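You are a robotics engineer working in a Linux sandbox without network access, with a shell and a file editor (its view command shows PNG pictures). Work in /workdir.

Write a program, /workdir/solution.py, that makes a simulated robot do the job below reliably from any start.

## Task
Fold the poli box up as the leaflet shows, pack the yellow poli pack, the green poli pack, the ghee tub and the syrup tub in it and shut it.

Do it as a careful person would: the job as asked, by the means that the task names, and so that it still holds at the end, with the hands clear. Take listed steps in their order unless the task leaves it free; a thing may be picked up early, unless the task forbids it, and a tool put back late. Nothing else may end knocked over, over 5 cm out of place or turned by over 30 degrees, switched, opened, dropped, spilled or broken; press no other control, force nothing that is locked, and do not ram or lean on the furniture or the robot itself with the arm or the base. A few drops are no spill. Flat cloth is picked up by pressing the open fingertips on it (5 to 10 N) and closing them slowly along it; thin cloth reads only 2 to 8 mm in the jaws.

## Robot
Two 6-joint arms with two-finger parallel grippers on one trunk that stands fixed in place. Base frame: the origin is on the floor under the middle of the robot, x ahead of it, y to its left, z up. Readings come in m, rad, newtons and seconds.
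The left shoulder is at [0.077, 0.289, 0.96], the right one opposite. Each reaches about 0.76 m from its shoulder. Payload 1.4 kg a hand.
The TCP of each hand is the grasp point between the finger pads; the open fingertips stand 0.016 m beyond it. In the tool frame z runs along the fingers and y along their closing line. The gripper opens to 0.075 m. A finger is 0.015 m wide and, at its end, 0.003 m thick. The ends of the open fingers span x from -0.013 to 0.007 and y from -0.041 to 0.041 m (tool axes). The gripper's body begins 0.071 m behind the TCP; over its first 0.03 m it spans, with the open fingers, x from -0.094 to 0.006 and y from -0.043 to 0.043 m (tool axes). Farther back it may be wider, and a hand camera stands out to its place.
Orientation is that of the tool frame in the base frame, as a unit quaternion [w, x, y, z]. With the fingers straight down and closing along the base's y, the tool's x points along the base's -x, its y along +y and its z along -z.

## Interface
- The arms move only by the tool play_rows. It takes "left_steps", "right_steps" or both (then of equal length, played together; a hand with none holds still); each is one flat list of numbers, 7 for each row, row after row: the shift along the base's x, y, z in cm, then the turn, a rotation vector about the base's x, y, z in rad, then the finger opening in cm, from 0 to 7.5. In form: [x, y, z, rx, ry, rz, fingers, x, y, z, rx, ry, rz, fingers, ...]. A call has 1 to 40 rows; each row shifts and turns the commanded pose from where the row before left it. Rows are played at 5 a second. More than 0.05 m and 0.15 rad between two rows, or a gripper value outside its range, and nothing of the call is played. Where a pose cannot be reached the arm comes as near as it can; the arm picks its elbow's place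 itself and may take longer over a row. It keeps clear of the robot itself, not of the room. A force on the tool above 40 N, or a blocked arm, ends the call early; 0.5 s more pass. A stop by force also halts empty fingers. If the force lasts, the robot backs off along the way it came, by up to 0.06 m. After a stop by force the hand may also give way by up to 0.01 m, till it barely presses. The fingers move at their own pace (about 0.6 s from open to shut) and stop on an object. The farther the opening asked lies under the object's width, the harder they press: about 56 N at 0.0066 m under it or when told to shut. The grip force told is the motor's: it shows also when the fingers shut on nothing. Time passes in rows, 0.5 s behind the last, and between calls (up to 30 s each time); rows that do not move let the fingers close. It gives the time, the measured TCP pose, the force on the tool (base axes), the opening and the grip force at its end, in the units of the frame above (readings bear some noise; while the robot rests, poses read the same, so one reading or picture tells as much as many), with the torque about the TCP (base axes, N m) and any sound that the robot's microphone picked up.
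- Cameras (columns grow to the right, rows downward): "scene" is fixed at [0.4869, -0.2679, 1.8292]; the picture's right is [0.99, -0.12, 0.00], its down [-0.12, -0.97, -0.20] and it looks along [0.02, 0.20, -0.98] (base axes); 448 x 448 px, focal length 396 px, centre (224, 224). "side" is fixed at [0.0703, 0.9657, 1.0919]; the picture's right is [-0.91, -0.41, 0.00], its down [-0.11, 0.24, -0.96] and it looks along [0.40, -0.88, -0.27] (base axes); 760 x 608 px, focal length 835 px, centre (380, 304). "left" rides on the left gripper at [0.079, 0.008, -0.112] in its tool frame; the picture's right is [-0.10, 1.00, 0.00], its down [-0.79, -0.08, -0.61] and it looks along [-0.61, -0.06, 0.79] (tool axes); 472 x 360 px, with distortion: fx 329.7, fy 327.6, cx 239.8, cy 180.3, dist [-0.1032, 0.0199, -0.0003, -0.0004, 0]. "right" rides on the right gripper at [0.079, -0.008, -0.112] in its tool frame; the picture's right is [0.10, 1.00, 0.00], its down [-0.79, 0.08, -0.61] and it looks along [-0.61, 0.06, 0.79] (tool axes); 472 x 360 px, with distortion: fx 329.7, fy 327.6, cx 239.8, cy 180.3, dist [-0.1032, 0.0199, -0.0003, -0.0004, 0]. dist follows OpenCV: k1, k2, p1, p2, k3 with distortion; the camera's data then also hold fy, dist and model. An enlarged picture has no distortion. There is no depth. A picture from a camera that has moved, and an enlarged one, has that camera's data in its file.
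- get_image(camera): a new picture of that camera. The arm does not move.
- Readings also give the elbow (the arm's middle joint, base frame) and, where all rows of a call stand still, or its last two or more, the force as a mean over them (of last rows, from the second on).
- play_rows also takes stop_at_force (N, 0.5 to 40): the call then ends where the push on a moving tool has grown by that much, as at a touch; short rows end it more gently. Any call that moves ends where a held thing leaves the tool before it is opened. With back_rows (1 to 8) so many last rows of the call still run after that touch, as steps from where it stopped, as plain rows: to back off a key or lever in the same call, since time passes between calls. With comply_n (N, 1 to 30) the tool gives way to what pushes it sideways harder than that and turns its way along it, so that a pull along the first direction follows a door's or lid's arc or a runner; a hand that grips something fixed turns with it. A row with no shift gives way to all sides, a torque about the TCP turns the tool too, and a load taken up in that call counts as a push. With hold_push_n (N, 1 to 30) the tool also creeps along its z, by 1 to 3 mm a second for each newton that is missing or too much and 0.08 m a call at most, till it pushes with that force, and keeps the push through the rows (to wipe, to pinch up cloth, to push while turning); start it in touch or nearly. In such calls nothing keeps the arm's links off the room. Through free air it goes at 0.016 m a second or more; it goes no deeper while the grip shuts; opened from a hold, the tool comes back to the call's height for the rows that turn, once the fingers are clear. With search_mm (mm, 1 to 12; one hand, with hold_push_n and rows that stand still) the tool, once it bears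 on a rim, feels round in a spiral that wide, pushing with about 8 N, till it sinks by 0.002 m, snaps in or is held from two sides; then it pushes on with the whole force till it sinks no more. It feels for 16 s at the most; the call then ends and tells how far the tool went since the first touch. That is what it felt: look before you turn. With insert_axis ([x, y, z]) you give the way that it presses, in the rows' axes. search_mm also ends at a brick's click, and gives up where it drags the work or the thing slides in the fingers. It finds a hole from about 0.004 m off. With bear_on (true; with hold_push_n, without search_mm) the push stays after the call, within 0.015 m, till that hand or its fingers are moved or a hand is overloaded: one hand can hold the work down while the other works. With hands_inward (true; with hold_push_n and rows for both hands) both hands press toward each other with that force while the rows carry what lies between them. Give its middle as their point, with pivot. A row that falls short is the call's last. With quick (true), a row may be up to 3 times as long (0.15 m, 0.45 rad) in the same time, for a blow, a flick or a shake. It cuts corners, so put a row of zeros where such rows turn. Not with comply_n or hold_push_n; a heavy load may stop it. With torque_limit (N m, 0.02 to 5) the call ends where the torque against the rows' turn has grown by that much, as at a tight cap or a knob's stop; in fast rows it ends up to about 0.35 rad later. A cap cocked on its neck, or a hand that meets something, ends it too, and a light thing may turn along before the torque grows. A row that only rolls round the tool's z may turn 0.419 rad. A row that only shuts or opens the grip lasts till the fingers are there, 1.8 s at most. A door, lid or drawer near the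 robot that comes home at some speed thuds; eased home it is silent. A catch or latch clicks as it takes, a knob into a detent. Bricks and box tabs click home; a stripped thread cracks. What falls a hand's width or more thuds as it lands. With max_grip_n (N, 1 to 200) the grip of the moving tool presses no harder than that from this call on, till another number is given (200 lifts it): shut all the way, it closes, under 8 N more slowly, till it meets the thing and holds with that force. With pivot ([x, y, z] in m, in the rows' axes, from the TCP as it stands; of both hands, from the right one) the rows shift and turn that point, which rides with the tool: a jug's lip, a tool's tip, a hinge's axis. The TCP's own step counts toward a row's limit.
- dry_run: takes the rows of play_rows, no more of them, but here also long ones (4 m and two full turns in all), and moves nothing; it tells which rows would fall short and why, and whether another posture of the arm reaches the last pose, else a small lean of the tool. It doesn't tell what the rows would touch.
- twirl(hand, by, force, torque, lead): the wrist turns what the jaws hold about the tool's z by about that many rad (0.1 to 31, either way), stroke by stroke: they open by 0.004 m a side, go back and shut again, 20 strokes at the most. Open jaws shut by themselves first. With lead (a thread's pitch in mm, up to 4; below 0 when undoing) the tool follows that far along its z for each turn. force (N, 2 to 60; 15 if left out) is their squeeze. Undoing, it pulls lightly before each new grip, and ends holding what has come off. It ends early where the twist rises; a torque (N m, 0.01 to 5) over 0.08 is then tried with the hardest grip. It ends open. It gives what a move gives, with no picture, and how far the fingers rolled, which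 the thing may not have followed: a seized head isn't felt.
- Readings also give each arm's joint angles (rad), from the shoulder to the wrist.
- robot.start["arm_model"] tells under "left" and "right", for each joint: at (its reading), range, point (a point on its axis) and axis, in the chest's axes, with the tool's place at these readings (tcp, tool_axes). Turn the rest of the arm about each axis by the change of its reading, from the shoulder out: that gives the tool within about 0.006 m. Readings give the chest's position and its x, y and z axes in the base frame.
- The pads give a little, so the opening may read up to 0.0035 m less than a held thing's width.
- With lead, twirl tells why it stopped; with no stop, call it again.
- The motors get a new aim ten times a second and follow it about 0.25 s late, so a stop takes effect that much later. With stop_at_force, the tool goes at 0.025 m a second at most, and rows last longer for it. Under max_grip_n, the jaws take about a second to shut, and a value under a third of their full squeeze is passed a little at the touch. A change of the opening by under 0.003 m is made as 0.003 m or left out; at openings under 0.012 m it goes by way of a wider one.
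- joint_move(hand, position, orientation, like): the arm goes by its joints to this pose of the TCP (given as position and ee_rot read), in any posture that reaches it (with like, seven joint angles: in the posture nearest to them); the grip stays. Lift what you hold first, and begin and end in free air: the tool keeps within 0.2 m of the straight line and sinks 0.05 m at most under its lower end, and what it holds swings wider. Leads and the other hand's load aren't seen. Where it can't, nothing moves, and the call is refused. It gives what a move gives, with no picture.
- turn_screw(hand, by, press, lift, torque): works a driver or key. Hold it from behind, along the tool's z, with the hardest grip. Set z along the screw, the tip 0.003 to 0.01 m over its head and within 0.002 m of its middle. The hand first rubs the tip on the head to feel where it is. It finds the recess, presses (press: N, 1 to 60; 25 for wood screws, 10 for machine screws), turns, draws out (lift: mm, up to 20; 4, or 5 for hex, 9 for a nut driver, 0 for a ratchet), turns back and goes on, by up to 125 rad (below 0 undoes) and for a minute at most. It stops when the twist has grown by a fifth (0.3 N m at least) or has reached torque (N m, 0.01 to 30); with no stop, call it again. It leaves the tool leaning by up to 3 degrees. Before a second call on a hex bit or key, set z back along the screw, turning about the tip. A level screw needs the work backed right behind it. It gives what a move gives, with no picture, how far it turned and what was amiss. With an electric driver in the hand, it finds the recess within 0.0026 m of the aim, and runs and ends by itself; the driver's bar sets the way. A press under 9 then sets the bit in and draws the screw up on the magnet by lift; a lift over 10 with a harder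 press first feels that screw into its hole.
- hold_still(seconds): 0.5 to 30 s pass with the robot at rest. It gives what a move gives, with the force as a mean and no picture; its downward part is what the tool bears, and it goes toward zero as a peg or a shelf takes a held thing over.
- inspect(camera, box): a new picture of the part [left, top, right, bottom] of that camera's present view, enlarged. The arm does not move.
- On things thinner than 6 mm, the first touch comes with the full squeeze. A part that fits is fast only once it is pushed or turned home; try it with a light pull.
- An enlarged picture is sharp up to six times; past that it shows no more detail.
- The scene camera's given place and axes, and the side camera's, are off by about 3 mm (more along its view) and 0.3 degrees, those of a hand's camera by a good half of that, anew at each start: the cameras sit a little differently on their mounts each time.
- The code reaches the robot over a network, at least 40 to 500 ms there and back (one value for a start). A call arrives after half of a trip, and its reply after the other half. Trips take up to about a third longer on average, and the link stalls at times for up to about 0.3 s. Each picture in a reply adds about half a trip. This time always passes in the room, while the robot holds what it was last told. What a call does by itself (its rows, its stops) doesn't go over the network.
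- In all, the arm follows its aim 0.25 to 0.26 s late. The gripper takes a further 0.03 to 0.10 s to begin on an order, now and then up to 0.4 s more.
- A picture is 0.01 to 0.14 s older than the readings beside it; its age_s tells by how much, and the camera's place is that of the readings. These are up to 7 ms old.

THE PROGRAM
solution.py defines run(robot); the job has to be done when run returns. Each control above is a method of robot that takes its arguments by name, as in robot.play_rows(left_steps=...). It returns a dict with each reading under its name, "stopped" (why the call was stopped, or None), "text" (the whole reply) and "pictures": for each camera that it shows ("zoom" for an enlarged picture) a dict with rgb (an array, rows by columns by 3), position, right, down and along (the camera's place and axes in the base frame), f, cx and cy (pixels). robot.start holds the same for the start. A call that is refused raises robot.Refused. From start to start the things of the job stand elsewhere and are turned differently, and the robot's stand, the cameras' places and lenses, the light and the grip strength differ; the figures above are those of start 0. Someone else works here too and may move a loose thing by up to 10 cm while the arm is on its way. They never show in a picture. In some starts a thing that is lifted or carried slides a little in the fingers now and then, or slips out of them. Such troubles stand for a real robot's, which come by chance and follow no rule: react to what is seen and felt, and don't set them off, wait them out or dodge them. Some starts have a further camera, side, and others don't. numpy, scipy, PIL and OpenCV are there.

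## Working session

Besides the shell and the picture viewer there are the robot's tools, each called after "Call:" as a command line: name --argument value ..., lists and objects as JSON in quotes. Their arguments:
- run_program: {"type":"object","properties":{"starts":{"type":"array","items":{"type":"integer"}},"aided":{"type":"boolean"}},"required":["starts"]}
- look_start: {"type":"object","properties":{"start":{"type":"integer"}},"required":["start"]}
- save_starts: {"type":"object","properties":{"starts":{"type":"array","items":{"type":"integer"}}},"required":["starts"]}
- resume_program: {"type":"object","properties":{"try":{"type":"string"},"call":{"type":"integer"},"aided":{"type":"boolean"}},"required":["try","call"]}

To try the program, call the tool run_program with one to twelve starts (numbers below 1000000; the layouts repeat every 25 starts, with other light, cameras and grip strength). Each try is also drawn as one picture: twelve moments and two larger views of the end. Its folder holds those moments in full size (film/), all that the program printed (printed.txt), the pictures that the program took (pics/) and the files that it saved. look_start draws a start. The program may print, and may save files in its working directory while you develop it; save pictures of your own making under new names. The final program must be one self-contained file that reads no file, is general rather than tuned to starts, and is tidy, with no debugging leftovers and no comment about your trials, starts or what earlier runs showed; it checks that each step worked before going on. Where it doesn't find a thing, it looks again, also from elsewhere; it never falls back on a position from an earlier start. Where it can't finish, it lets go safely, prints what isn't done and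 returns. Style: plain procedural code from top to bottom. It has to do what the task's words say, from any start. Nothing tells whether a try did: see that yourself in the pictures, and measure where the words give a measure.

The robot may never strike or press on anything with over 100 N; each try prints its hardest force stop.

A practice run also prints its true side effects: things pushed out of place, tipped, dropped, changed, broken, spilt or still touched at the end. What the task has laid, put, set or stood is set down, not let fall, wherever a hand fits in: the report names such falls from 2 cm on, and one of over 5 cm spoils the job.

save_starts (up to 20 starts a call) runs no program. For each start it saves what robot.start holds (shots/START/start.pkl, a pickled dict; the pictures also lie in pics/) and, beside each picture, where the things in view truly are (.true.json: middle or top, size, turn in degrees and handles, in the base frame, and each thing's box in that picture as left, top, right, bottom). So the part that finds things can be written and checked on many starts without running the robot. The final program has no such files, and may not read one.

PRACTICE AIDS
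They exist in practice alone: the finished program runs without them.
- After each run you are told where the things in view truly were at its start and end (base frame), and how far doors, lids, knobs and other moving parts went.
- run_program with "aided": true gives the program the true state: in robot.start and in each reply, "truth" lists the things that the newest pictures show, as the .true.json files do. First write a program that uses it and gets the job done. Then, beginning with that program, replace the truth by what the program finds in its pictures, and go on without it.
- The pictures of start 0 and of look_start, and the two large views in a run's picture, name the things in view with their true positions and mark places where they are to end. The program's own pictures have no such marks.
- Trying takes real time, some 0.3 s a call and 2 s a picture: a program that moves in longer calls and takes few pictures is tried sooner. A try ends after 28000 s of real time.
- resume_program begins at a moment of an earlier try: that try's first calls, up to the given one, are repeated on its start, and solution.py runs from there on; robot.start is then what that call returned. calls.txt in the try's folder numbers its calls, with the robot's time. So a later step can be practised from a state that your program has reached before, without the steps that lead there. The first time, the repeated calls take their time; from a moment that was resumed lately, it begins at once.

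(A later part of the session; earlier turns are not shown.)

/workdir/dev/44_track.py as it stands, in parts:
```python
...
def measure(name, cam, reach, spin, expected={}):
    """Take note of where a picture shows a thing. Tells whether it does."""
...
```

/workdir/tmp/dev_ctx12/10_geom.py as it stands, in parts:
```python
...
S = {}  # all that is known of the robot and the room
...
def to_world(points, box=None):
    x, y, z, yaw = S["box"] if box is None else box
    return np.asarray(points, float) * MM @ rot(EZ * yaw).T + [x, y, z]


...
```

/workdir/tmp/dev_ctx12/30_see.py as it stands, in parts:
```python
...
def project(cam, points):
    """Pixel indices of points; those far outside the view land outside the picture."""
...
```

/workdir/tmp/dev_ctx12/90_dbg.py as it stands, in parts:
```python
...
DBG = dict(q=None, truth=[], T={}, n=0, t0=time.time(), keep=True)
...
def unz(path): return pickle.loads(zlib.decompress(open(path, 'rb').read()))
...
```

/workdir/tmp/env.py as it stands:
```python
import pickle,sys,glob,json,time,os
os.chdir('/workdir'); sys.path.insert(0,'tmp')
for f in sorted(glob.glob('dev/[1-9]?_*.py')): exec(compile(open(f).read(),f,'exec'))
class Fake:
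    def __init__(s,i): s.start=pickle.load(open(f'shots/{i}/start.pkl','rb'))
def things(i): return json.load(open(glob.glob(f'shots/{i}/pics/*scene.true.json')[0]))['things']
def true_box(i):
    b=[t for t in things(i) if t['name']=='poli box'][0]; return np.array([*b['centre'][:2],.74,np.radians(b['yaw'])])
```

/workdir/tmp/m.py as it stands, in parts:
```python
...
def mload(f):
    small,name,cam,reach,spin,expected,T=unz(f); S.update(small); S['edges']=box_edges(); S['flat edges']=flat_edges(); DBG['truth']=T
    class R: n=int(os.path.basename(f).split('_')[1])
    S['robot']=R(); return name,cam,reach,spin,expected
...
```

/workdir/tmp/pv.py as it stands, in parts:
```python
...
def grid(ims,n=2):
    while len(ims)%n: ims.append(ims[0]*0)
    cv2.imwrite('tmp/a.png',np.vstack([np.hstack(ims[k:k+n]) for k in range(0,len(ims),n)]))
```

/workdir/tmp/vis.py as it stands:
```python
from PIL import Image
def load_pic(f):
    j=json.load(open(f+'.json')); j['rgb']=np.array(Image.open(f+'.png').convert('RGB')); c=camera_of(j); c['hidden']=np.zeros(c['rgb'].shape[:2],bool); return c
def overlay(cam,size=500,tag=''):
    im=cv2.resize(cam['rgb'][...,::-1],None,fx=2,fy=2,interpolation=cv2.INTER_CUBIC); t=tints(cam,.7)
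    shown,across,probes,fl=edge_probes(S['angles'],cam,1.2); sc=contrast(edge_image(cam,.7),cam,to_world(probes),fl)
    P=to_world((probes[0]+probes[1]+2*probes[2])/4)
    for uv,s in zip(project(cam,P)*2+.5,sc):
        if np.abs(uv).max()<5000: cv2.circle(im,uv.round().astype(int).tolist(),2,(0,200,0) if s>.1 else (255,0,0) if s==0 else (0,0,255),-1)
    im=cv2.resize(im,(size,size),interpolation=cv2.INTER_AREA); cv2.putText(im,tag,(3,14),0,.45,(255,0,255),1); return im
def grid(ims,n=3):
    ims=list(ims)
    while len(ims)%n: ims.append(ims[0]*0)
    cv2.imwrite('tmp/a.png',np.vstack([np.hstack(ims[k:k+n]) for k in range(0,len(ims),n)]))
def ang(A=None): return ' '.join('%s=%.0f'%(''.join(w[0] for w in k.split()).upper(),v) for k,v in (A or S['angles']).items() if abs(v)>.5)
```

View /workdir/tmp/a.png

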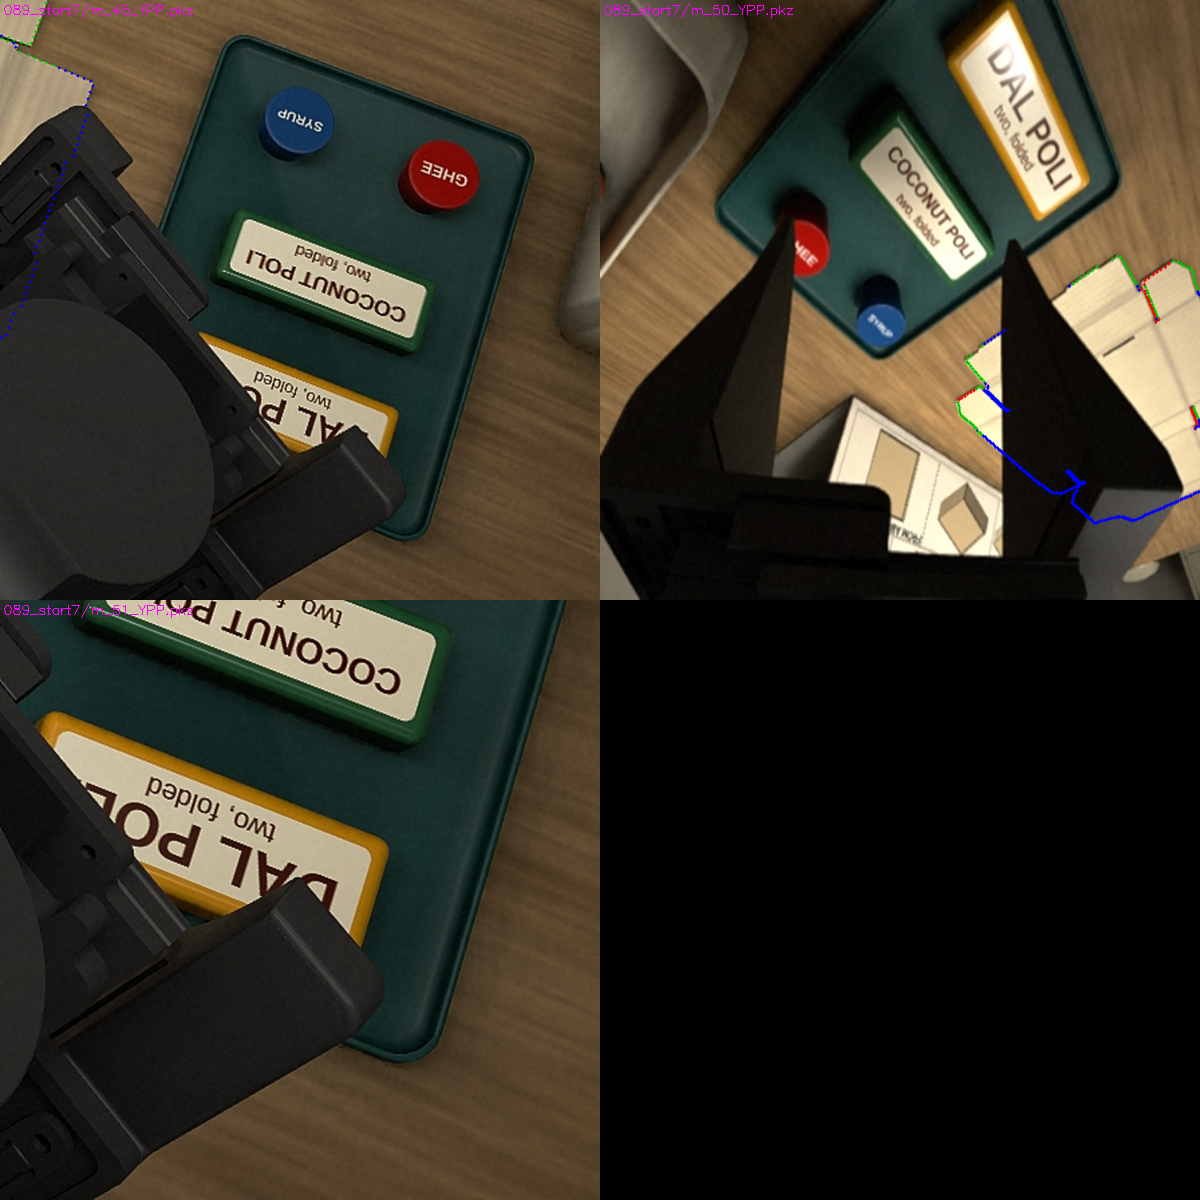

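```bash
cd /workdir; cat tmp/m.py; cat dev/90_dbg.py; cat dev/30_see.py | sed -n 1,135p
```

```text
exec(open('/workdir/tmp/env.py').read()); exec(open('/workdir/tmp/vis.py').read())
DBG['keep']=False
def mload(f):
    small,name,cam,reach,spin,expected,T=unz(f); S.update(small); S['edges']=box_edges(); S['flat edges']=flat_edges(); DBG['truth']=T
    class R: n=int(os.path.basename(f).split('_')[1])
    S['robot']=R(); return name,cam,reach,spin,expected
if __name__=='__main__' and len(sys.argv)>1:
    ims=[]
    for f in sys.argv[1:]:
        a=mload(f); t=time.time(); measure(*a); print('      %.1fs'%(time.time()-t),ang()); ims.append(overlay(a[1],896 if len(sys.argv)==2 else 600 if len(sys.argv)<6 else 500,f[5:]))
    grid(ims,min(len(ims),2 if len(ims)<5 else 3))


import pickle, time, zlib, sys, traceback
np.set_printoptions(precision=1, suppress=True, linewidth=200)
DBG = dict(q=None, truth=[], T={}, n=0, t0=time.time(), keep=True)
class Counter:
    def __init__(s, r, n=0): s.r = r; s.n = n; s.start = getattr(r, "start", None); s.Refused = getattr(r, "Refused", None)
    def __getattr__(s, k):
        def f(**kw):
            s.n += 1
            s.last = getattr(s.r, k)(**kw)
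            odd = [l for l in s.last['text'].split('\n') if l and not l.startswith(('left_', 'right_', 'chest', 't:', 'left joints', 'right joints', 'stops so far'))]
            if odd and k in ('play_rows', 'hold_still', 'joint_move'):
                print('   >>', s.n, '/'.join(f.name for f in traceback.extract_stack()[-3:-7:-1]), [l[:150] for l in odd])
            if s.last.get('pictures'): DBG['truth'] = s.last.get('truth', [])
            return s.last
        return f
def slim(): return {k: v for k, v in S.items() if k != 'robot'}
def save(tag):
    if DBG['keep']: open(f'state_{S["robot"].n}.pkz', 'wb').write(zlib.compress(pickle.dumps((slim(), S['robot'].n)), 1))
    print('@%d %s t=%.0f real=%.0f' % (S['robot'].n, tag, S['reply'].get('t', 0), time.time() - DBG['t0']))
def unz(path): return pickle.loads(zlib.decompress(open(path, 'rb').read()))
def load(robot, path):
    d, n = unz(path); S.update(d); S['robot'] = Counter(robot, n); S['edges'] = box_edges()
AB = lambda n: ''.join(w[0] for w in n.split()).upper()
def ang(A=None): return ' '.join('%s=%.0f' % (AB(k), v) for k, v in (A or S['angles']).items() if abs(v) > .5)
def desc(o):
    if o is None: return None
    p, R = o[2][min(1, len(o[2]) - 1)][:2]; q = inverse(o[1], p, R)[0]
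    return '%s c%.0f %s t%d r%d' % (o[1][0], o[0], to_box(p + R[:, 2] * .016).round().astype(int).tolist(), np.degrees(np.arccos(-R[2, 2])), np.degrees(q[5]))
def lag(h):
    p, R = true_pose(h)[:2]; a = S['aim'][h]; B = box_axes()
    return 'lag %s F %s' % (((p + R[:, 2] * .016 - a[0] - a[1][:, 2] * .016) @ B / MM).round().astype(int), (felt(h)[:3] @ B).round().astype(int))
def bx(b): return np.round(b * [1000, 1000, 0, 57.3])[[0, 1, 3]].astype(int).tolist()
def side(at=(0, 0, 40), size=0.3):
    if 'side' not in S['robot'].start['pictures'] and 'side' not in S: return
    c = camera_of(S.setdefault('side', S['robot'].start['pictures'].get('side'))); P = to_world(at); u = project(c, P); s = size / 2 * c['f'] / ((P - c['position']) @ c['axes'][:, 2])
    H, W = c['rgb'].shape[:2]; s = min(s, H / 2 - 1); u = np.clip(u, s, [W - s, H - s])
    return S['robot'].inspect(camera='side', box=[int(u[0] - s), int(u[1] - s), int(u[0] + s), int(u[1] + s)])
def wrap(name):
    def deco(f):
        old = globals()[name]
        def g(*a, **k): return f(old, *a, **k)
        g.__name__ = name; globals()[name] = g
    return deco
@wrap('track_box')
def _(f, *a): DBG['q'] = f(*a); return DBG['q']
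@wrap('locate')
def _(f, *a): r = f(*a); DBG['q'] = r[1]; return r
@wrap('fit_blank')
def _(f, *a): r = f(*a); print('%.2f' % r[2], end=' '); return r
@wrap('solve_calibration')
def _(f):
    r = f()
    if len(r) > 9: DBG['miss'] = np.round(r).astype(int).tolist()
    return r
@wrap('calibrate')
def _(f, *a): r = f(*a); print('\ncal', r, DBG.get('miss'), bx(S['box']), 'z %.1f' % (S['box'][2] * 1000)); return r
@wrap('measure')
def _(f, name, cam, reach, spin, expected={}):
    start, A = place_of(name).copy(), dict(S['angles']); small = {k: pickle.loads(pickle.dumps(S[k])) for k in ('box', 'angles', 'goods', 'tray', 'paper', 'room', 'cal', 'feet', 'packed')}
    t = time.process_time(); ok = f(name, cam, reach, spin, expected); T = DBG['truth']; p = place_of(name)
    if DBG['keep']: open(f'm_{S["robot"].n}_{AB(name)}.pkz', 'wb').write(zlib.compress(pickle.dumps((small, name, cam, reach, spin, expected, T)), 1))
    s = '    see %s #%d%s%s q%.2f %s d%s' % (AB(name) if name in GOODS else name, S['robot'].n, ' ' + cam['hand'] if 'hand' in cam else '', ' WIDE' * (reach > .1), DBG['q'], '' if ok else 'NO', bx(p - start))
    own = [t for t in T if t['name'] == ('poli box' if name == 'box' else 'poli pack' if 'pack' in name else name)]
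    if own:
        t = min(own, key=lambda t: np.linalg.norm(t['centre'][:2] - p[:2])); e = p - np.r_[t['centre'], np.radians(t['yaw'])]
        e[3] = (e[3] + np.pi / 2) % np.pi - np.pi / 2; s += ' err%s' % bx(e) + (' tilt%d' % t['tilt'] if t.get('tilt') else '')
    if name == 'box':
        now = {t['name'][9:]: t['now'] for t in T if 'now' in t}
        s += ' ' + ' '.join('%s=%.0f%s' % (AB(k), v, '(%.0f)' % now[k] if k in now else '') for k, v in S['angles'].items() if k in expected or abs(v - A[k]) > 3 or abs(v - now.get(k, v)) > 4)
    print(s); return ok
@wrap('ready')
def _(f, *a): t = time.process_time(); w, h = f(*a); print('  ready', bx(S['box']), 'merit %.0f' % DBG['m'], desc(w), desc(h), 'cpu %.0f' % (time.process_time() - t)); return w, h
@wrap('plan')
def _(f, *a): r = f(*a); DBG['m'] = r[0]; return r
@wrap('attempt')
def _(f, job, action, expected, *a): print(action.__name__, ang(expected) if expected else ''); f(job, action, expected, *a); save('done')
@wrap('slide')
def _(f, name, path): print('  slide', name, bx(S[name]), '->', None if path is None else bx(path[-1])); f(name, path)
@wrap('pack_one')
def _(f, name, pick, place): print('pack', name, desc(pick), desc(place), pick[3], place[3]); f(name, pick, place)
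for _k, _f in list(STEPS.items()):
    def _g(_f=_f, _k=_k): print('==', _k); globals()[_f.__name__](); save('stage ' + _k)
    STEPS[_k] = _g
_run = run
@wrap('move')
def _(f, hand, *a, **k):
    if DBG['keep'] and sys._getframe(2).f_code.co_name == 'drag' and len(a) > 2 and a[0][3].any():
        f(hand, *a[:-2], **k); print('      drag', lag(hand)); a = a[-2:]
    f(hand, *a, **k)
@wrap('work')
def _(f, hand, *a): f(hand, *a); print('      work', lag(hand)) if 'sent' in S and DBG['keep'] else 0
def run(robot):
    sys.stdout = open('log.txt', 'w', buffering=1)
    try: _run(Counter(robot))
    except Exception: traceback.print_exc(file=sys.stdout)
    print('END', S['robot'].n, 'real %.0f' % (time.time() - DBG['t0']), ang())
def resume(robot, path, first, last=None):
    sys.stdout = open('log.txt', 'w', buffering=1)
    load(robot, path); names = list(STEPS)
    try:
        for k in names[first:last]: STEPS[k]()
        if last is None: let_go(); tray_home()
    except Exception: traceback.print_exc(file=sys.stdout)
    print('END', S['robot'].n, ang())
def peek(tag, *hands):
    r = S['reply']; now = {}
    for h in hands:
        T = S['robot'].get_image(camera=h).get('truth', []); now.update({t['name'][9:]: t['now'] for t in T if 'now' in t})
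        b = [t for t in T if t['name'] == 'poli box']
        if b: now['box'] = (to_box(np.array(b[0]['centre'])).round().astype(int).tolist(), round((b[0]['yaw'] - np.degrees(S['box'][3]) + 90) % 180 - 90), b[0].get('tilt', 0))
    print('  peek', tag, '#%d' % S['robot'].n, ' '.join('%s gap %.1f f %.0f %s' % (h[0], gap(h), r[h + '_finger_force'], lag(h)) for h in hands), '|', ' '.join('%s=%s' % (AB(k), round(v) if k != 'box' else v) for k, v in now.items()))

# ---------------------------------------------------------------- pictures

def camera_of(picture):
    cam = dict(picture)
    cam["position"] = np.array(picture["position"], float)
    cam["axes"] = Rotation.from_matrix(np.array([picture[k] for k in ("right", "down", "along")], float).T).as_matrix()
    return cam


def moved(cam, M, t):
    return dict(cam, position=M @ cam["position"] + t, axes=M @ cam["axes"])


def nudged(cam, v):
    """The camera shifted and turned by v, in its own axes."""
    return dict(cam, position=cam["position"] + cam["axes"] @ v[:3], axes=cam["axes"] @ rot(v[3:]))


def project(cam, points):
    """Pixel indices of points; those far outside the view land outside the picture."""
    d = (points - cam["position"]) @ cam["axes"]
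    depth = np.maximum(d[..., 2], 0.005)
    x, y = d[..., 0] / depth, d[..., 1] / depth
    if cam.get("dist") is not None:
        r2 = np.minimum(x * x + y * y, 1.6)
        gain = 1 + cam["dist"][0] * r2 + cam["dist"][1] * r2 * r2
        x, y = x * gain, y * gain
    return np.stack([cam["f"] * x + cam["cx"] - 0.5, cam.get("fy", cam["f"]) * y + cam["cy"] - 0.5], -1)


def sample(image, uv):
    return ndimage.map_coordinates(image, [uv[..., 1], uv[..., 0]], order=1)


def gripper_parts(opening):
    """Corners (tool frame, mm) of convex pieces that make up the gripper."""
    parts = []
    for s in (-1, 1):
        g = opening / 2
        parts.append([(x, s * (g + y), z) for x, y, z in (
            (-8, 0, 16), (6, 0, 16), (-8, 3, 16), (6, 3, 16), (-56, 0, -37), (-56, 16, -37),
            (8, 0, -71), (8, 26, -71), (-94, 0, -71), (-94, 26, -71), (-94, 0, -58), (-94, 26, -58))])
    parts.append([(x, y, z) for x in (-94, 8) for y in (-52, 52) for z in (-71, -100)])
    return [np.array(part, float) for part in parts]


def paint(mask, cam, corners):
    """Mark what a convex thing covers in a picture."""
    points = np.vstack([np.linspace(a, b, 4) for a in corners for b in corners])
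    points = points[(points - cam["position"]) @ cam["axes"][:, 2] > 0.012]
    if len(points) > 2:
        hull = cv2.convexHull(np.clip(project(cam, points), -3000, 3000).astype(np.int32))
        cv2.fillConvexPoly(mask, hull, 1)


def hand_picture(hand):
    """A picture of a hand's camera, placed by the readings, with its own fingers masked."""
    cam = camera_of(S["robot"].get_image(camera=hand)["pictures"][hand])
    p, R = read_pose(hand)
    mask = np.zeros(cam["rgb"].shape[:2], np.uint8)
    for part in gripper_parts(gap(hand)):
        paint(mask, cam, p + part * MM @ R.T)
    cam.update(hand=hand, q=joints(hand), tool=(p, R), hidden=cv2.dilate(mask, np.ones((15, 15))) > 0)
    return cam


def corrected(cam, cal=None):
    """A camera put where it truly is."""
    if "hand" in cam:
        cal = S["cal"][cam["hand"]] if cal is None else cal
        p0, R0 = cam["tool"]
        p1, R1 = forward(cam["hand"], cam["q"] + joint_errors(cam["hand"], cam["q"], cal=cal), cal)[:2]
        return nudged(moved(cam, R1 @ R0.T, p1 - R1 @ R0.T @ p0), cal[12:18])
    return nudged(cam, S["cal"]["scene"] if cal is None else cal)


def scene_picture(points=None):
    """A picture of the scene camera, enlarged to the given points."""
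    if points is None:
        cam = camera_of(S["robot"].get_image(camera="scene")["pictures"]["scene"])
    else:
        uv = project(S["scene"], points)
        size = S["scene"]["rgb"].shape[0]
        half = int(np.clip((uv.max(0) - uv.min(0)).max() / 2 + 6, size / 12, size / 2))
        u, v = np.clip((uv.max(0) + uv.min(0)) / 2, half, size - half).astype(int).tolist()
        reply = S["robot"].inspect(camera="scene", box=[u - half, v - half, u + half, v + half])
        cam = camera_of(reply["pictures"]["zoom"])
    return dict(cam, hidden=robot_mask(cam))


def slopes(cam, blur=0.8):
    """The gradient of the logarithm of the blue channel, in which card stands out against wood."""
    gy, gx = np.gradient(ndimage.gaussian_filter(np.log(cam["rgb"][..., 2].astype(np.float32) + 20), blur))
    gx[cam["hidden"]] = gy[cam["hidden"]] = 0
    return gx, gy


PLAN = (0.0, -0.8, 0.003, 334, 534)  # the table plan: x and y of its corner, m a cell, cells along x and y


def plan_points(z):
    x, y = np.meshgrid(np.arange(PLAN[3]), np.arange(PLAN[4]), indexing="ij")
    return np.stack([PLAN[0] + x * PLAN[2], PLAN[1] + y * PLAN[2], np.full(x.shape, z)], -1)


def plan_view(cam, z):
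    """The picture laid on the level plane at height z."""
    uv = project(cam, plan_points(z)).astype(np.float32)
    return cv2.remap(np.ascontiguousarray(cam["rgb"]), uv[..., 0], uv[..., 1], cv2.INTER_LINEAR).astype(np.float32)


def find_blank(cam, table):
    """Search the whole table for the flat blank's outline. Gives its pose and how well it fits."""
    view = plan_view(cam, table + CARD * MM)
    pale = ndimage.gaussian_filter(np.log((view[..., 2] + 8) / (view[..., 0] + 8)) + 0.4 * np.log(view[..., 1] + 8), 0.7)
    dark = ndimage.binary_dilation(view.max(2) < 40, iterations=1)
    gx, gy = np.gradient(pale)
    weight = ~dark / np.sqrt(gx ** 2 + gy ** 2 + 0.04 ** 2)
    gx, gy = (np.pad(g * weight, 140).astype(np.float32) for g in (gx, gy))
    points, normals = flat_edges()
    best = (-1.0, None)
    for degrees in np.arange(-180, 180, 2.0):
        M = turn(EZ, degrees)
        cells, n = np.round(points @ M.T * MM / PLAN[2]).astype(int) + 140, normals @ M.T
        score = 0
        for g, k in ((gx, 0), (gy, 1)):
            kernel = np.zeros((281, 281), np.float32)
            np.add.at(kernel, (cells[:, 0], cells[:, 1]), -n[:, k])
            score = score + cv2.matchTemplate(g, kernel, cv2.TM_CCORR)
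        i, j = np.unravel_index(score.argmax(), score.shape)
        if score[i, j] > best[0]:
            best = score[i, j], np.array([PLAN[0] + i * PLAN[2], PLAN[1] + j * PLAN[2], table, np.radians(degrees)])
    return best[1], best[0] / len(points)
```

```bash
cd /workdir; cat dev/40_cal.py; cat dev/25_plan.py
```

```text
# ---------------------------------------------------------------- calibration on the flat blank

def edge_normals(cam, points, normals):
    """Pixels of edge points, and the unit normals of the edges in the picture."""
    uv = project(cam, points)
    out = project(cam, points + normals * MM) - uv
    tangent = project(cam, points + np.cross(normals, EZ) * MM) - uv
    across = np.c_[tangent[:, 1], -tangent[:, 0]]
    across *= np.sign((across * out).sum(1))[:, None] / (np.linalg.norm(across, axis=1)[:, None] + 1e-9)
    return uv, across


def fit_blank(cam, reach, doubt):
    """Turn and shift a camera till the flat blank's edges fall on those in its picture.

    Gives the camera, the information matrix of its pose and the share of the edge points in view that were found.
    """
    points, normals = S["flat edges"]
    points, normals = to_world(points), normals @ box_axes().T
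    d = (points - cam["position"]) @ cam["axes"]
    seen = (d[:, 2] > 0.03) & (np.linalg.norm(d, axis=1) < 1.5 * d[:, 2])
    points, normals = points[seen], normals[seen]
    gx, gy = slopes(cam)
    wide_x, wide_y = slopes(cam, 1.7)
    size = np.array(gx.shape[::-1])
    uv, across = edge_normals(cam, points, normals)
    centre, span = np.array([cam["cx"], cam["cy"]]), np.arange(-reach, reach + 1, 2)
    shifts = np.stack(np.meshgrid(span, span), -1).reshape(-1, 2)
    best = (-1e9, 0.0, (0, 0))
    for roll in np.radians(np.arange(-(reach // 6), reach // 6 + 1)) * ("hand" in cam):
        px = np.round((uv - centre) @ rot(EZ * roll)[:2, :2].T + centre + shifts[:, None]).astype(int)
        inside = ((px >= 0) & (px < size)).all(-1)
        px[~inside] = 0
        fall = -(wide_x[px[..., 1], px[..., 0]] * across[:, 0] + wide_y[px[..., 1], px[..., 0]] * across[:, 1])
        score = (np.clip(fall, -0.02, 0.04) * inside).sum(1)
        best = max(best, (score.max(), roll, tuple(shifts[score.argmax()])))
    v = np.array([0, 0, 0, best[2][1] / cam["f"], -best[2][0] / cam["f"], -best[1]])
    prior = np.diag(np.asarray(doubt) ** -2.0)
    for width in (8, 6, 4, 3, 2, 2):
        uv, across = edge_normals(nudged(cam, v), points, normals)
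        offsets = np.arange(-width, width + 0.1, 0.25)
        probe = uv[:, None] + offsets[:, None] * across[:, None]
        fall = -(sample(gx, probe) * across[:, :1] + sample(gy, probe) * across[:, 1:])
        peak = fall.argmax(1)
        found = (fall.max(1) > 0.025) & (peak > 0) & (peak < len(offsets) - 1)
        J = np.stack([((project(nudged(cam, v + e * 1e-4), points) - uv) * across).sum(1) / 1e-4 for e in np.eye(6)], 1)
        step = np.zeros(6)
        for _ in range(5):
            weight = found / (1 + ((offsets[peak] - J @ step) / (width / 4)) ** 2)
            information = J.T @ (J * weight[:, None])
            step = np.linalg.solve(information + prior, J.T @ (weight * offsets[peak]) - prior @ v)
        v += step
    in_view = ((uv > 0) & (uv < size - 1)).all(1) & (sample(cam["hidden"].astype(np.uint8), uv) == 0)
    return nudged(cam, v), information, (weight > 0.4).sum() / max(in_view.sum(), 90)


def in_box_frame(cam, box):
    R = rot(EZ * box[3])
    return R.T @ (cam["position"] - box[:3]), R.T @ cam["axes"]


def sight_blank(cam, reach):
    """Measure where a camera stands to the blank, and keep that for the calibration. Tells whether the blank shows."""
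    fitted, information, share = fit_blank(corrected(cam), reach, [0.01] * 3 + [0.06] * 3)
    if share < 0.55:
        return False
    slack = np.diag(np.array([0.0005] * 3 + [0.0018] * 3) ** 2) * ("hand" in cam)
    spread = np.linalg.inv(information + np.eye(6) * 1e-3) + slack
    bare = {k: cam[k] for k in ("position", "axes", "hand", "q", "tool") if k in cam}
    S["sights"].append((bare, in_box_frame(fitted, S["box"]), np.linalg.cholesky(np.linalg.inv(spread)).T))
    card = to_world(S["flat edges"][0] - 8 * S["flat edges"][1])
    S["paper"][cam.get("hand", "scene")] = [
        np.nanmedian(probe(np.where(cam["hidden"], np.nan, np.float32(channel)), fitted, card)) for channel in np.moveaxis(cam["rgb"], -1, 0)]
    return True


def solve_calibration():
    """The errors of the arms and cameras and the blank's pose that explain all sights best."""
    slots = {"left": np.arange(23), "right": np.arange(23, 46), "scene": np.arange(46, 52)}
    guess = np.r_[ARM_GUESS, ARM_GUESS, np.zeros(6), S["box"][:2], TABLE, S["box"][3]]
    doubt = np.r_[ARM_DOUBT, ARM_DOUBT, 0.003, 0.003, 0.006, [0.005] * 3, 0.1, 0.1, 0.002, 0.5]
    x = np.r_[S["cal"]["left"], S["cal"]["right"], S["cal"]["scene"], S["box"]]

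    def miss(x, cam, seen, scale):
        p, R = in_box_frame(corrected(cam, x[slots[cam.get("hand", "scene")]]), x[52:])
        return scale @ np.r_[seen[1].T @ (p - seen[0]), rotvec(seen[1].T @ R)]

    for _ in range(3):
        A, b = np.diag(doubt ** -2.0), (guess - x) / doubt ** 2
        for sight in S["sights"]:
            r, J = miss(x, *sight), np.zeros((6, len(x)))
            for k in np.r_[slots[sight[0].get("hand", "scene")], 52:56]:
                J[:, k] = (miss(x + np.eye(len(x))[k] * 1e-5, *sight) - r) / 1e-5
            weight = 1 / (1 + r @ r / 60)
            A, b = A + weight * J.T @ J, b - weight * J.T @ r
        x = x + np.linalg.solve(A, b)
    S["cal"].update({name: x[index] for name, index in slots.items()})
    S["box"] = x[52:]
    return [float(np.linalg.norm(miss(x, *sight))) for sight in S["sights"]]


CAMERA = np.array([79.0, 0.0, -112.0])


def viewpoints(hand, thing, distances, count, scatter):
    """Poses, differing in all joints, from which a hand's camera looks at a thing."""
    rng, poses = np.random.default_rng(0), []
    solids = [tray_solid(), *panels()]
    for _ in range(1500):
        target = to_world(rng.uniform([-90, -130, 0], [90, 60, 0]) * scatter, thing)
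        R = (turn(EZ, heading(hand, target)) @ turn(EY, rng.uniform(-50, 15)) @ turn(EX, rng.uniform(-35, 35))
             @ turn(EZ, rng.uniform(-90, 90)) @ DOWN)
        look = R @ unit([-0.4, 0, 0.9])
        eye = target - look * rng.uniform(*distances)
        pose = eye - R @ CAMERA * MM, R, 75.0, NO_LOAD
        if look[2] > -0.7 or eye[0] < 0.23 or pose[0][0] < 0.25 or pose[0][2] < TABLE + 0.085:
            continue
        q, room = inverse(hand, *pose[:2])
        if room > 0.05 and abs(q[5]) < 1.7 and abs(q[3]) < 1.4 and q[2] > 0.45 and rank([(0, hand, [pose], None)], solids, least=20):
            poses.append((q, pose))
        if len(poses) == 50:
            break
    chosen = poses[:1]
    while len(chosen) < min(count, len(poses)):
        chosen.append(max(poses, key=lambda a: min(np.linalg.norm((a[0] - b[0]) * [2, 2, 1, 2, 2, 1]) for b in chosen)))
    return [pose for _, pose in sorted(chosen, key=lambda a: a[0][5])]


def calibrate(overview):
    """Let both hands look at the flat blank, and work out the errors. Tells whether all sights agree."""
    S["sights"], pictures = [], [overview]
    if not sight_blank(overview, 12):
        return False
    solve_calibration()
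    for hand in HANDS:
        for k, pose in enumerate(viewpoints(hand, S["box"], (0.21, 0.3), 7, 1.0)):
            travel(hand, pose, 130 if k == 0 else 0)
            pictures.append(hand_picture(hand))
            if sight_blank(pictures[-1], 48 if k < 3 else 24):
                solve_calibration()
        park(hand)
    S["sights"] = []
    if not sight_blank(scene_picture(surroundings("box", 0.01)), 4):
        return False
    for picture in pictures[1:]:
        sight_blank(picture, 12)
    misses = solve_calibration()
    good = [sight[0].get("hand") for sight, miss in zip(S["sights"], misses) if miss < 8]
    return all(good.count(hand) >= 4 for hand in HANDS)


# ---------------------------------------------------------------- keeping clear
# The arms are modelled as balls, obstacles as convex solids (A, b), which hold the points x with A x <= b.

# x, y, z and radius in the tool frame (mm); a finger's y counts from its pad
FINGER_BALLS = np.array([
    (-1, 2, 11, 5), (3, 3, -2, 5), (-17, 3, -1, 6), (2, 5, -20, 7), (-31, 5, -19, 8), (0, 7, -40, 9), (-24, 7, -42, 12),
    (-48, 7, -36, 10), (-70, 8, -52, 11), (-88, 9, -58, 11), (-6, 11, -60, 14)], float)
HAND_BALLS = np.array([
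    (-10, 30, -80, 20), (-10, -30, -80, 20), (-80, 32, -76, 22), (-80, -32, -76, 22), (-44, 24, -80, 24), (-44, -24, -80, 24),
    (-44, 0, -118, 33), (-74, 0, -98, 20), (88, 0, -113, 24), (48, 0, -119, 12), (12, 0, -124, 12)], float)
RADII = MM * np.r_[FINGER_BALLS[:, 3], FINGER_BALLS[:, 3], HAND_BALLS[:, 3], 35, 42, 50, 36, 36, 36, 42, 58, 58, [42] * 5]
UPPER = -5  # the last balls are the upper arm's
TIP_BALLS = [0, len(FINGER_BALLS)]
BIG_BALLS = np.r_[TIP_BALLS, 6, 6 + len(FINGER_BALLS), np.flatnonzero(RADII > 0.0125)]
FRONT_BALLS = np.arange(2 * len(FINGER_BALLS) + len(HAND_BALLS))
PARKED = np.array([-0.5, -0.55, 1.28, 1.45, np.pi / 2, 0.0])


def other(hand):
    return HANDS[1 - HANDS.index(hand)]


def block(centre, axes, half):
    A = np.vstack([axes.T, -axes.T])
    return A, A @ centre + np.r_[half, half]


SHELF = block(np.array([0.06, 0, 0.841]), np.eye(3), [0.12, 0.438, 0.063])


def slab(name, frames):
    """A panel of the box as an obstacle."""
    outline = cv2.convexHull(np.array(PANELS[name][3], np.float32))[:, 0].astype(float)
    sides = np.roll(outline, -1, 0) - outline
    A = np.vstack([np.c_[sides[:, 1], -sides[:, 0], 0 * sides[:, 0]] / np.linalg.norm(sides, axis=1)[:, None], EZ, -EZ])
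    b = np.r_[(A[:-2, :2] * outline).sum(1), CARD, 0] * MM
    R, t = frames[name]
    A = A @ (box_axes() @ R).T
    return A, b + A @ to_world(t)


def panels(skip=(), **changes):
    """The raised panels as obstacles."""
    frames = panel_frames({**S["angles"], **changes})
    return [slab(name, frames) for name, (R, t) in frames.items() if name not in skip and (R[2, 2] < 0.99 or t[2] > 8)]


def sweeping(states, touched=(), skip=()):
    """The panels as obstacles that change from pose to pose; the fingers may meet those that are touched."""
    frames = [panel_frames({**S["angles"], **state}) for state in states]
    raised = [name for name in PANELS if name not in skip and any(f[name][0][2, 2] < 0.99 or f[name][1][2] > 8 for f in frames)]
    slabs = {name: [np.array(a) for a in zip(*(slab(name, f) for f in frames))] for name in raised}
    return [(A, b, 2 * len(FINGER_BALLS) * (name in touched)) for name, (A, b) in slabs.items()]


def balls(hand, q, opening, cal=None):
    """The middles of the arm's balls, at one or many sets of joint angles."""
    p, R, points, axes = forward(hand, q, cal)
    finger = FINGER_BALLS[:, :3] + np.asarray(opening, float)[..., None, None] / 2 * EY
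    local = np.concatenate([finger, finger * [1, -1, 1], HAND_BALLS[:, :3] + 0 * finger[..., :1, :]], -2) * MM
    elbow, knuckle, wrist = (points[..., k, :] for k in (2, 3, 4))
    above = cross(knuckle - elbow, axes[..., 1, :]) / FOREARM
    links = [wrist, wrist - S["feet"][hand][1] * 0.066 * axes[..., 4, :], knuckle + 0.15 * (wrist - knuckle)]
    links += [knuckle + (elbow - knuckle) * s + max(0.018, 0.04 * s * (s < 1)) * above for s in (0.15, 0.3, 0.45, 0.6, 0.8, 1)]
    links += [elbow + (points[..., 1, :] - elbow) * s for s in (0.15, 0.4, 0.65, 0.9, 1.15)]
    return np.concatenate([p[..., None, :] + local @ np.swapaxes(R, -1, -2), np.stack(links, -2)], -2)


def distance(middles, solid):
    A, b, first = (*solid, 0)[:3]
    return ((A @ middles[..., first:UPPER, :].swapaxes(-1, -2) - b[..., None]).max(-2) - RADII[first:UPPER]).min(-1)


def squares(a, b):
    """The squared distances between two sets of points."""
    return (a * a).sum(-1)[..., None] + (b * b).sum(-1)[..., None, :] - 2 * a @ b.swapaxes(-1, -2)


def stacked(paths):
    return [np.array([[pose[k] for pose in path] for path in paths]) for k in range(4)]


def assess(hand, p, R, opening, load, solids):
    """For paths of equal length: the least clearance (mm), and the balls as they stand and as they are commanded."""
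    q, room = inverse(hand, p, R)
    loaded_q = q + (jacobian(hand, q) @ load[..., None])[..., 0] / STIFFNESS
    command = loaded_q - S["cal"][hand][:6]
    room = np.minimum(room, joint_room(hand, command))
    middles, sent = balls(hand, q, opening), balls(hand, command, opening, AS_READ)
    height, index = middles[..., 2] - RADII - TABLE, cells(middles)
    own = np.sqrt(squares(middles[..., UPPER + 1:, :], middles[..., FRONT_BALLS, :]).min(-2))
    gaps = [(room - 0.03) * 0.25, (room > 0.03) - 0.5, 2 * (MOST_GIVE - np.linalg.norm(forward(hand, loaded_q)[0] - p, axis=-1)),
            np.delete(height, TIP_BALLS, -1).min(-1) + 0.012, (own - RADII[FRONT_BALLS]).min(-1) - 0.05,
            np.where(height < 0.006, 2 * S["top"][index] * MM - 0.01, 1).min(-1),
            np.maximum(S["clutter"][index] * MM - RADII, height - 0.11).min(-1), distance(sent, SHELF) - 0.012]
    gaps += [distance(middles, solid) for solid in (SHELF, *S["room"].values(), *solids)]
    return np.min([g.min(1) for g in gaps], 0) / MM, np.stack([middles, sent], 2).reshape(len(p), -1, len(RADII), 3)


def apart(one, many):
    """The least distance (mm) between the balls of one path and those of each of many paths."""
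    a, b = (np.float32(middles[..., BIG_BALLS, :] - [0.4, 0, TABLE]) for middles in (one, many))
    d = np.sqrt(np.abs(squares(a, b.reshape(-1, 3)).min(0))) - RADII[BIG_BALLS, None].astype(np.float32)
    return (d.min(0).reshape(b.shape[:-1]) - RADII[BIG_BALLS]).min((1, 2)) / MM


def rank(options, solids, least=0, enough=20):
    """Options are (cost, hand, path, details). Gives those that are clear, best first, with merit and balls."""
    ranked = []
    for hand in HANDS:
        own = [option for option in options if option[1] == hand]
        if own:
            gaps, middles = assess(hand, *stacked([option[2] for option in own]), solids)
            ranked += [(min(g, enough) - option[0], option, m) for g, m, option in zip(gaps, middles, own) if g > least]
    return sorted(ranked, key=lambda entry: -entry[0])


def choose(works, holds):
    """The best pair of ranked options, one for each hand, in which the arms keep apart and the blank does not spin."""
    best = (-np.inf, None, None)
    for hand in HANDS:
        partners = [entry for entry in holds if entry[1][1] != hand]
        if not partners:
            continue
        merits, middles = np.array([entry[0] for entry in partners]), np.array([entry[2] for entry in partners])
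        for merit, option, own in [entry for entry in works if entry[1][1] == hand][:40]:
            twist = np.abs([cross(p - middles[:, 0, 0], load[:3])[:, 2] + load[5] for p, _, _, load in option[2]]).max(0)
            total = merit + merits - 40 * np.maximum(twist - 0.2, 0)
            fit = np.flatnonzero((twist < 0.5) & (total + 30 > best[0]))[:250]
            if len(fit):
                gaps = apart(own[2 * partners[0][1][3][2]:], middles[fit])
                total = np.where(gaps > 4, total[fit] + np.minimum(gaps, 30), -np.inf)
                if total.max() > best[0]:
                    best = total.max(), option, partners[fit[total.argmax()]][1]
    return best


def plan(works, obstacles, holds=None, hold_obstacles=(), *shapes):
    """The merit of the best way to do a job, and its options for the working hand and for the holding one.

    A job is the options and obstacles for the working hand, a function that gives the options for the holding
    hand, that hand's obstacles, and then the shapes through which the box passes.
    """
    ranked = rank(works, [*obstacles, tray_solid()])
    if not ranked or (elbow_room("box", S["box"][None], swept(shapes), None, shapes) if shapes else footing("box", S["box"][None])) < 3:
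        return -np.inf, None, None
    return choose(ranked, rank(holds(), [*hold_obstacles, tray_solid()])) if holds else (ranked[0][0] + 50, ranked[0][1], None)


def standing(hand):
    p, R, opening, _ = S["aim"][hand]
    return balls(hand, inverse(hand, p, R)[0], opening)[None, None]


def hovering(hand, pose, height):
    """Joint angles that have the fingertips straight above their place in a pose; the tool leans outward if it has to."""
    p, R = raised(pose, height)[:2]
    leans = np.array([turn(unit(cross(p - S["feet"][hand][0], EZ)), a) for a in range(0, 70, 5)]) @ R
    q, room = inverse(hand, p + (R[:, 2] - leans[:, :, 2]) * TIP * MM, leans)
    return q[np.argmax(np.minimum(room, 0.05))]


def travel(hand, pose, height=90, thing=None, **options):
    """Go up, across by the joints, and down to a pose, by the lowest way that is clear, if the thing is still there."""
    start, rng = S["aim"][hand], np.random.default_rng(0)
    low, high = S["ranges"][hand].T + S["cal"][hand][:6] + [[0.04, 0.04, 0.42, 0.04, 0.04, 0.04], [-0.04] * 6]
    solids = [SHELF, *S["room"].values(), *(panels() if "box" in S else [])]
    lifts, best = height + np.array([0, 50, 110, 170]), (-np.inf, None)
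    for k in range(300):
        ends = lifts[[k // 3] * 2] if k < 12 else rng.choice(lifts, 2)
        q0, q1 = (np.clip(hovering(hand, a, lift), low, high) for a, lift in zip((start, pose), ends))
        middle = (q0 + q1) / 2
        via = (middle, middle - [0, 0.35, 0, -0.2, 0, 0], (middle + PARKED) / 2)[k % 3] + rng.normal(0, 0.3, 6) * (k >= 12)
        via = np.clip(via, low + 0.06, high - 0.06)
        across = swing(hand, q0, via, pose[2]) + swing(hand, via, q1, pose[2])
        p, R, opening, _ = (a[0] for a in stacked([across]))
        middles = balls(hand, inverse(hand, p, R)[0], opening)
        gaps = [distance(middles, solid).min() for solid in solids] + [(middles[..., 2] - RADII).min() - TABLE - 0.025]
        gaps += [(p @ A.T - b).max(-1).min() - 0.045 for A, b in solids if options.get("carrying")]
        clear = min(min(gaps) / MM, apart(middles, standing(other(hand)))[0], 25)
        if clear > best[0] + 2:
            best = clear, line(start, pose_at(hand, q0, start[2])) + across
        if best[0] > 22 - k / 12:
            break
    if best[0] < 5:
        print("tight travel", hand, best[0])
    if thing:
        play({hand: best[1]})
        make_sure(thing)
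    play({hand: best[1] * (not thing) + line(best[1][-1], pose, 25)}, **options)


def park(hand):
    """Lift the hand and put it out of the way."""
    goal = pose_at(hand, PARKED, S["aim"][hand][2])
    if np.linalg.norm(goal[0] - S["aim"][hand][0]) > MM:
        travel(hand, goal, 130)
    p, R = S["sent"][hand]
    if hand in S["unsure"] or np.linalg.norm(p - read_pose(hand)[0]) > 0.012:
        S["reply"] = S["robot"].joint_move(hand=hand, position=p.tolist(), like=S["reply"][hand + "_joint angles"],
                                           orientation=np.roll(Rotation.from_matrix(R).as_quat(), 1).tolist())
        S["unsure"].discard(hand)


def let_go():
    """From whatever state: take off all load, open the fingers, draw them back and park the hands."""
    for _ in range(4):
        try:
            for hand in sorted(HANDS, key=lambda hand: -S["aim"][hand][0][2]):
                p, R, opening, _ = S["aim"][hand]
                if p[2] < TABLE + 0.3:
                    move(hand, (p, R, opening, NO_LOAD))
                    for _ in range(6 * (gap(hand) > 1)):
                        opening = min(75.0, gap(hand) + 12)
                        play({hand: [(p, R, opening, NO_LOAD)] * 3}, max_grip_n=200)
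                        if S["reply"][hand + "_finger_force"] < 1:
                            break
                    back = p + (EZ - 3 * R[:, 2]) * 0.01
                    if inverse(hand, back, R)[1] > 0.03:
                        move(hand, (back, R, opening, NO_LOAD), step=10)
                park(hand)
            return
        except Setback as reason:
            print("while drawing back:", reason)
    raise Trouble("the hands cannot get clear")


def retract():
    """Draw both hands up from where they start, and turn them aside."""
    paths = {}
    for hand in HANDS:
        high = np.r_[joints(hand)[0], PARKED[1:]]
        paths[hand] = swing(hand, joints(hand), high, 75.0) + swing(hand, high, PARKED, 75.0)
    play(paths)
    for hand in HANDS:
        park(hand)
```

```bash
cd /workdir; cat > tmp/t43.py <<'E'
import sys; sys.argv=sys.argv[:1]
exec(open('/workdir/tmp/m.py').read())
fs=['runs/089_start7/m_50_YPP.pkz']+[f for f in sorted(glob.glob('runs/08[02]_start*/m_*PP.pkz')) if 'hand' in unz(f)[2]][:5]
ims=[]
for f in fs:
    name,cam,reach,spin,ex=mload(f); im=cam['rgb'][...,::-1].copy(); im[cam['hidden']]//=2
    im=cv2.resize(im,None,fx=1.4,fy=1.4)
    def draw(pose,c):
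        P=to_world(np.array([(1,1,0),(1,-1,0),(-1,-1,0),(-1,1,0)])*[57,18,0]+[0,0,26],pose); P=np.vstack([np.linspace(a,b,8) for a,b in zip(P,np.roll(P,-1,0))])
        cv2.polylines(im,[np.round((project(cam,P)+.5)*1.4-.5).astype(np.int32)],True,c,1)
    T=[t for t in (DBG['truth'] or things(7)) if t['name']=='poli pack']
    for t in T: draw(np.r_[t['centre'][:2],t['centre'][2]-.013,np.radians(t['yaw'])],(0,255,0))
    draw(S['goods'][name],(255,0,0)); measure(name,cam,reach,spin); draw(S['goods'][name],(0,0,255)); print(f,S['goods'][name][2]*1000)
    ims.append(im)
grid(ims,2)
E
OMP_NUM_THREADS=1 python3 tmp/t43.py
```

```text
    see YPP #50 right WIDE q0.66  d[-82, -52, -90]
runs/089_start7/m_50_YPP.pkz 744.6997287609644
    see YPP #357 right q0.84  d[3, 2, 1] err[-4, -4, 0]
runs/080_start16/m_357_YPP.pkz 744.1255143351691
    see GPP #401 right q0.48  d[-9, 9, 0] err[-14, 5, 0]
runs/080_start16/m_401_GPP.pkz 744.1255143351691
    see YPP #373 right WIDE q0.96  d[-1, 52, 0] err[5, 1, -1]
runs/080_start7/m_373_YPP.pkz 744.6155589353793
    see YPP #376 right q0.85  d[-3, 10, 0] err[2, 10, -1]
runs/080_start7/m_376_YPP.pkz 744.6155589353793
    see GPP #389 right q0.73  d[1, 1, 0] err[3, -2, -1]
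runs/080_start7/m_389_GPP.pkz 744.6155589353793
```

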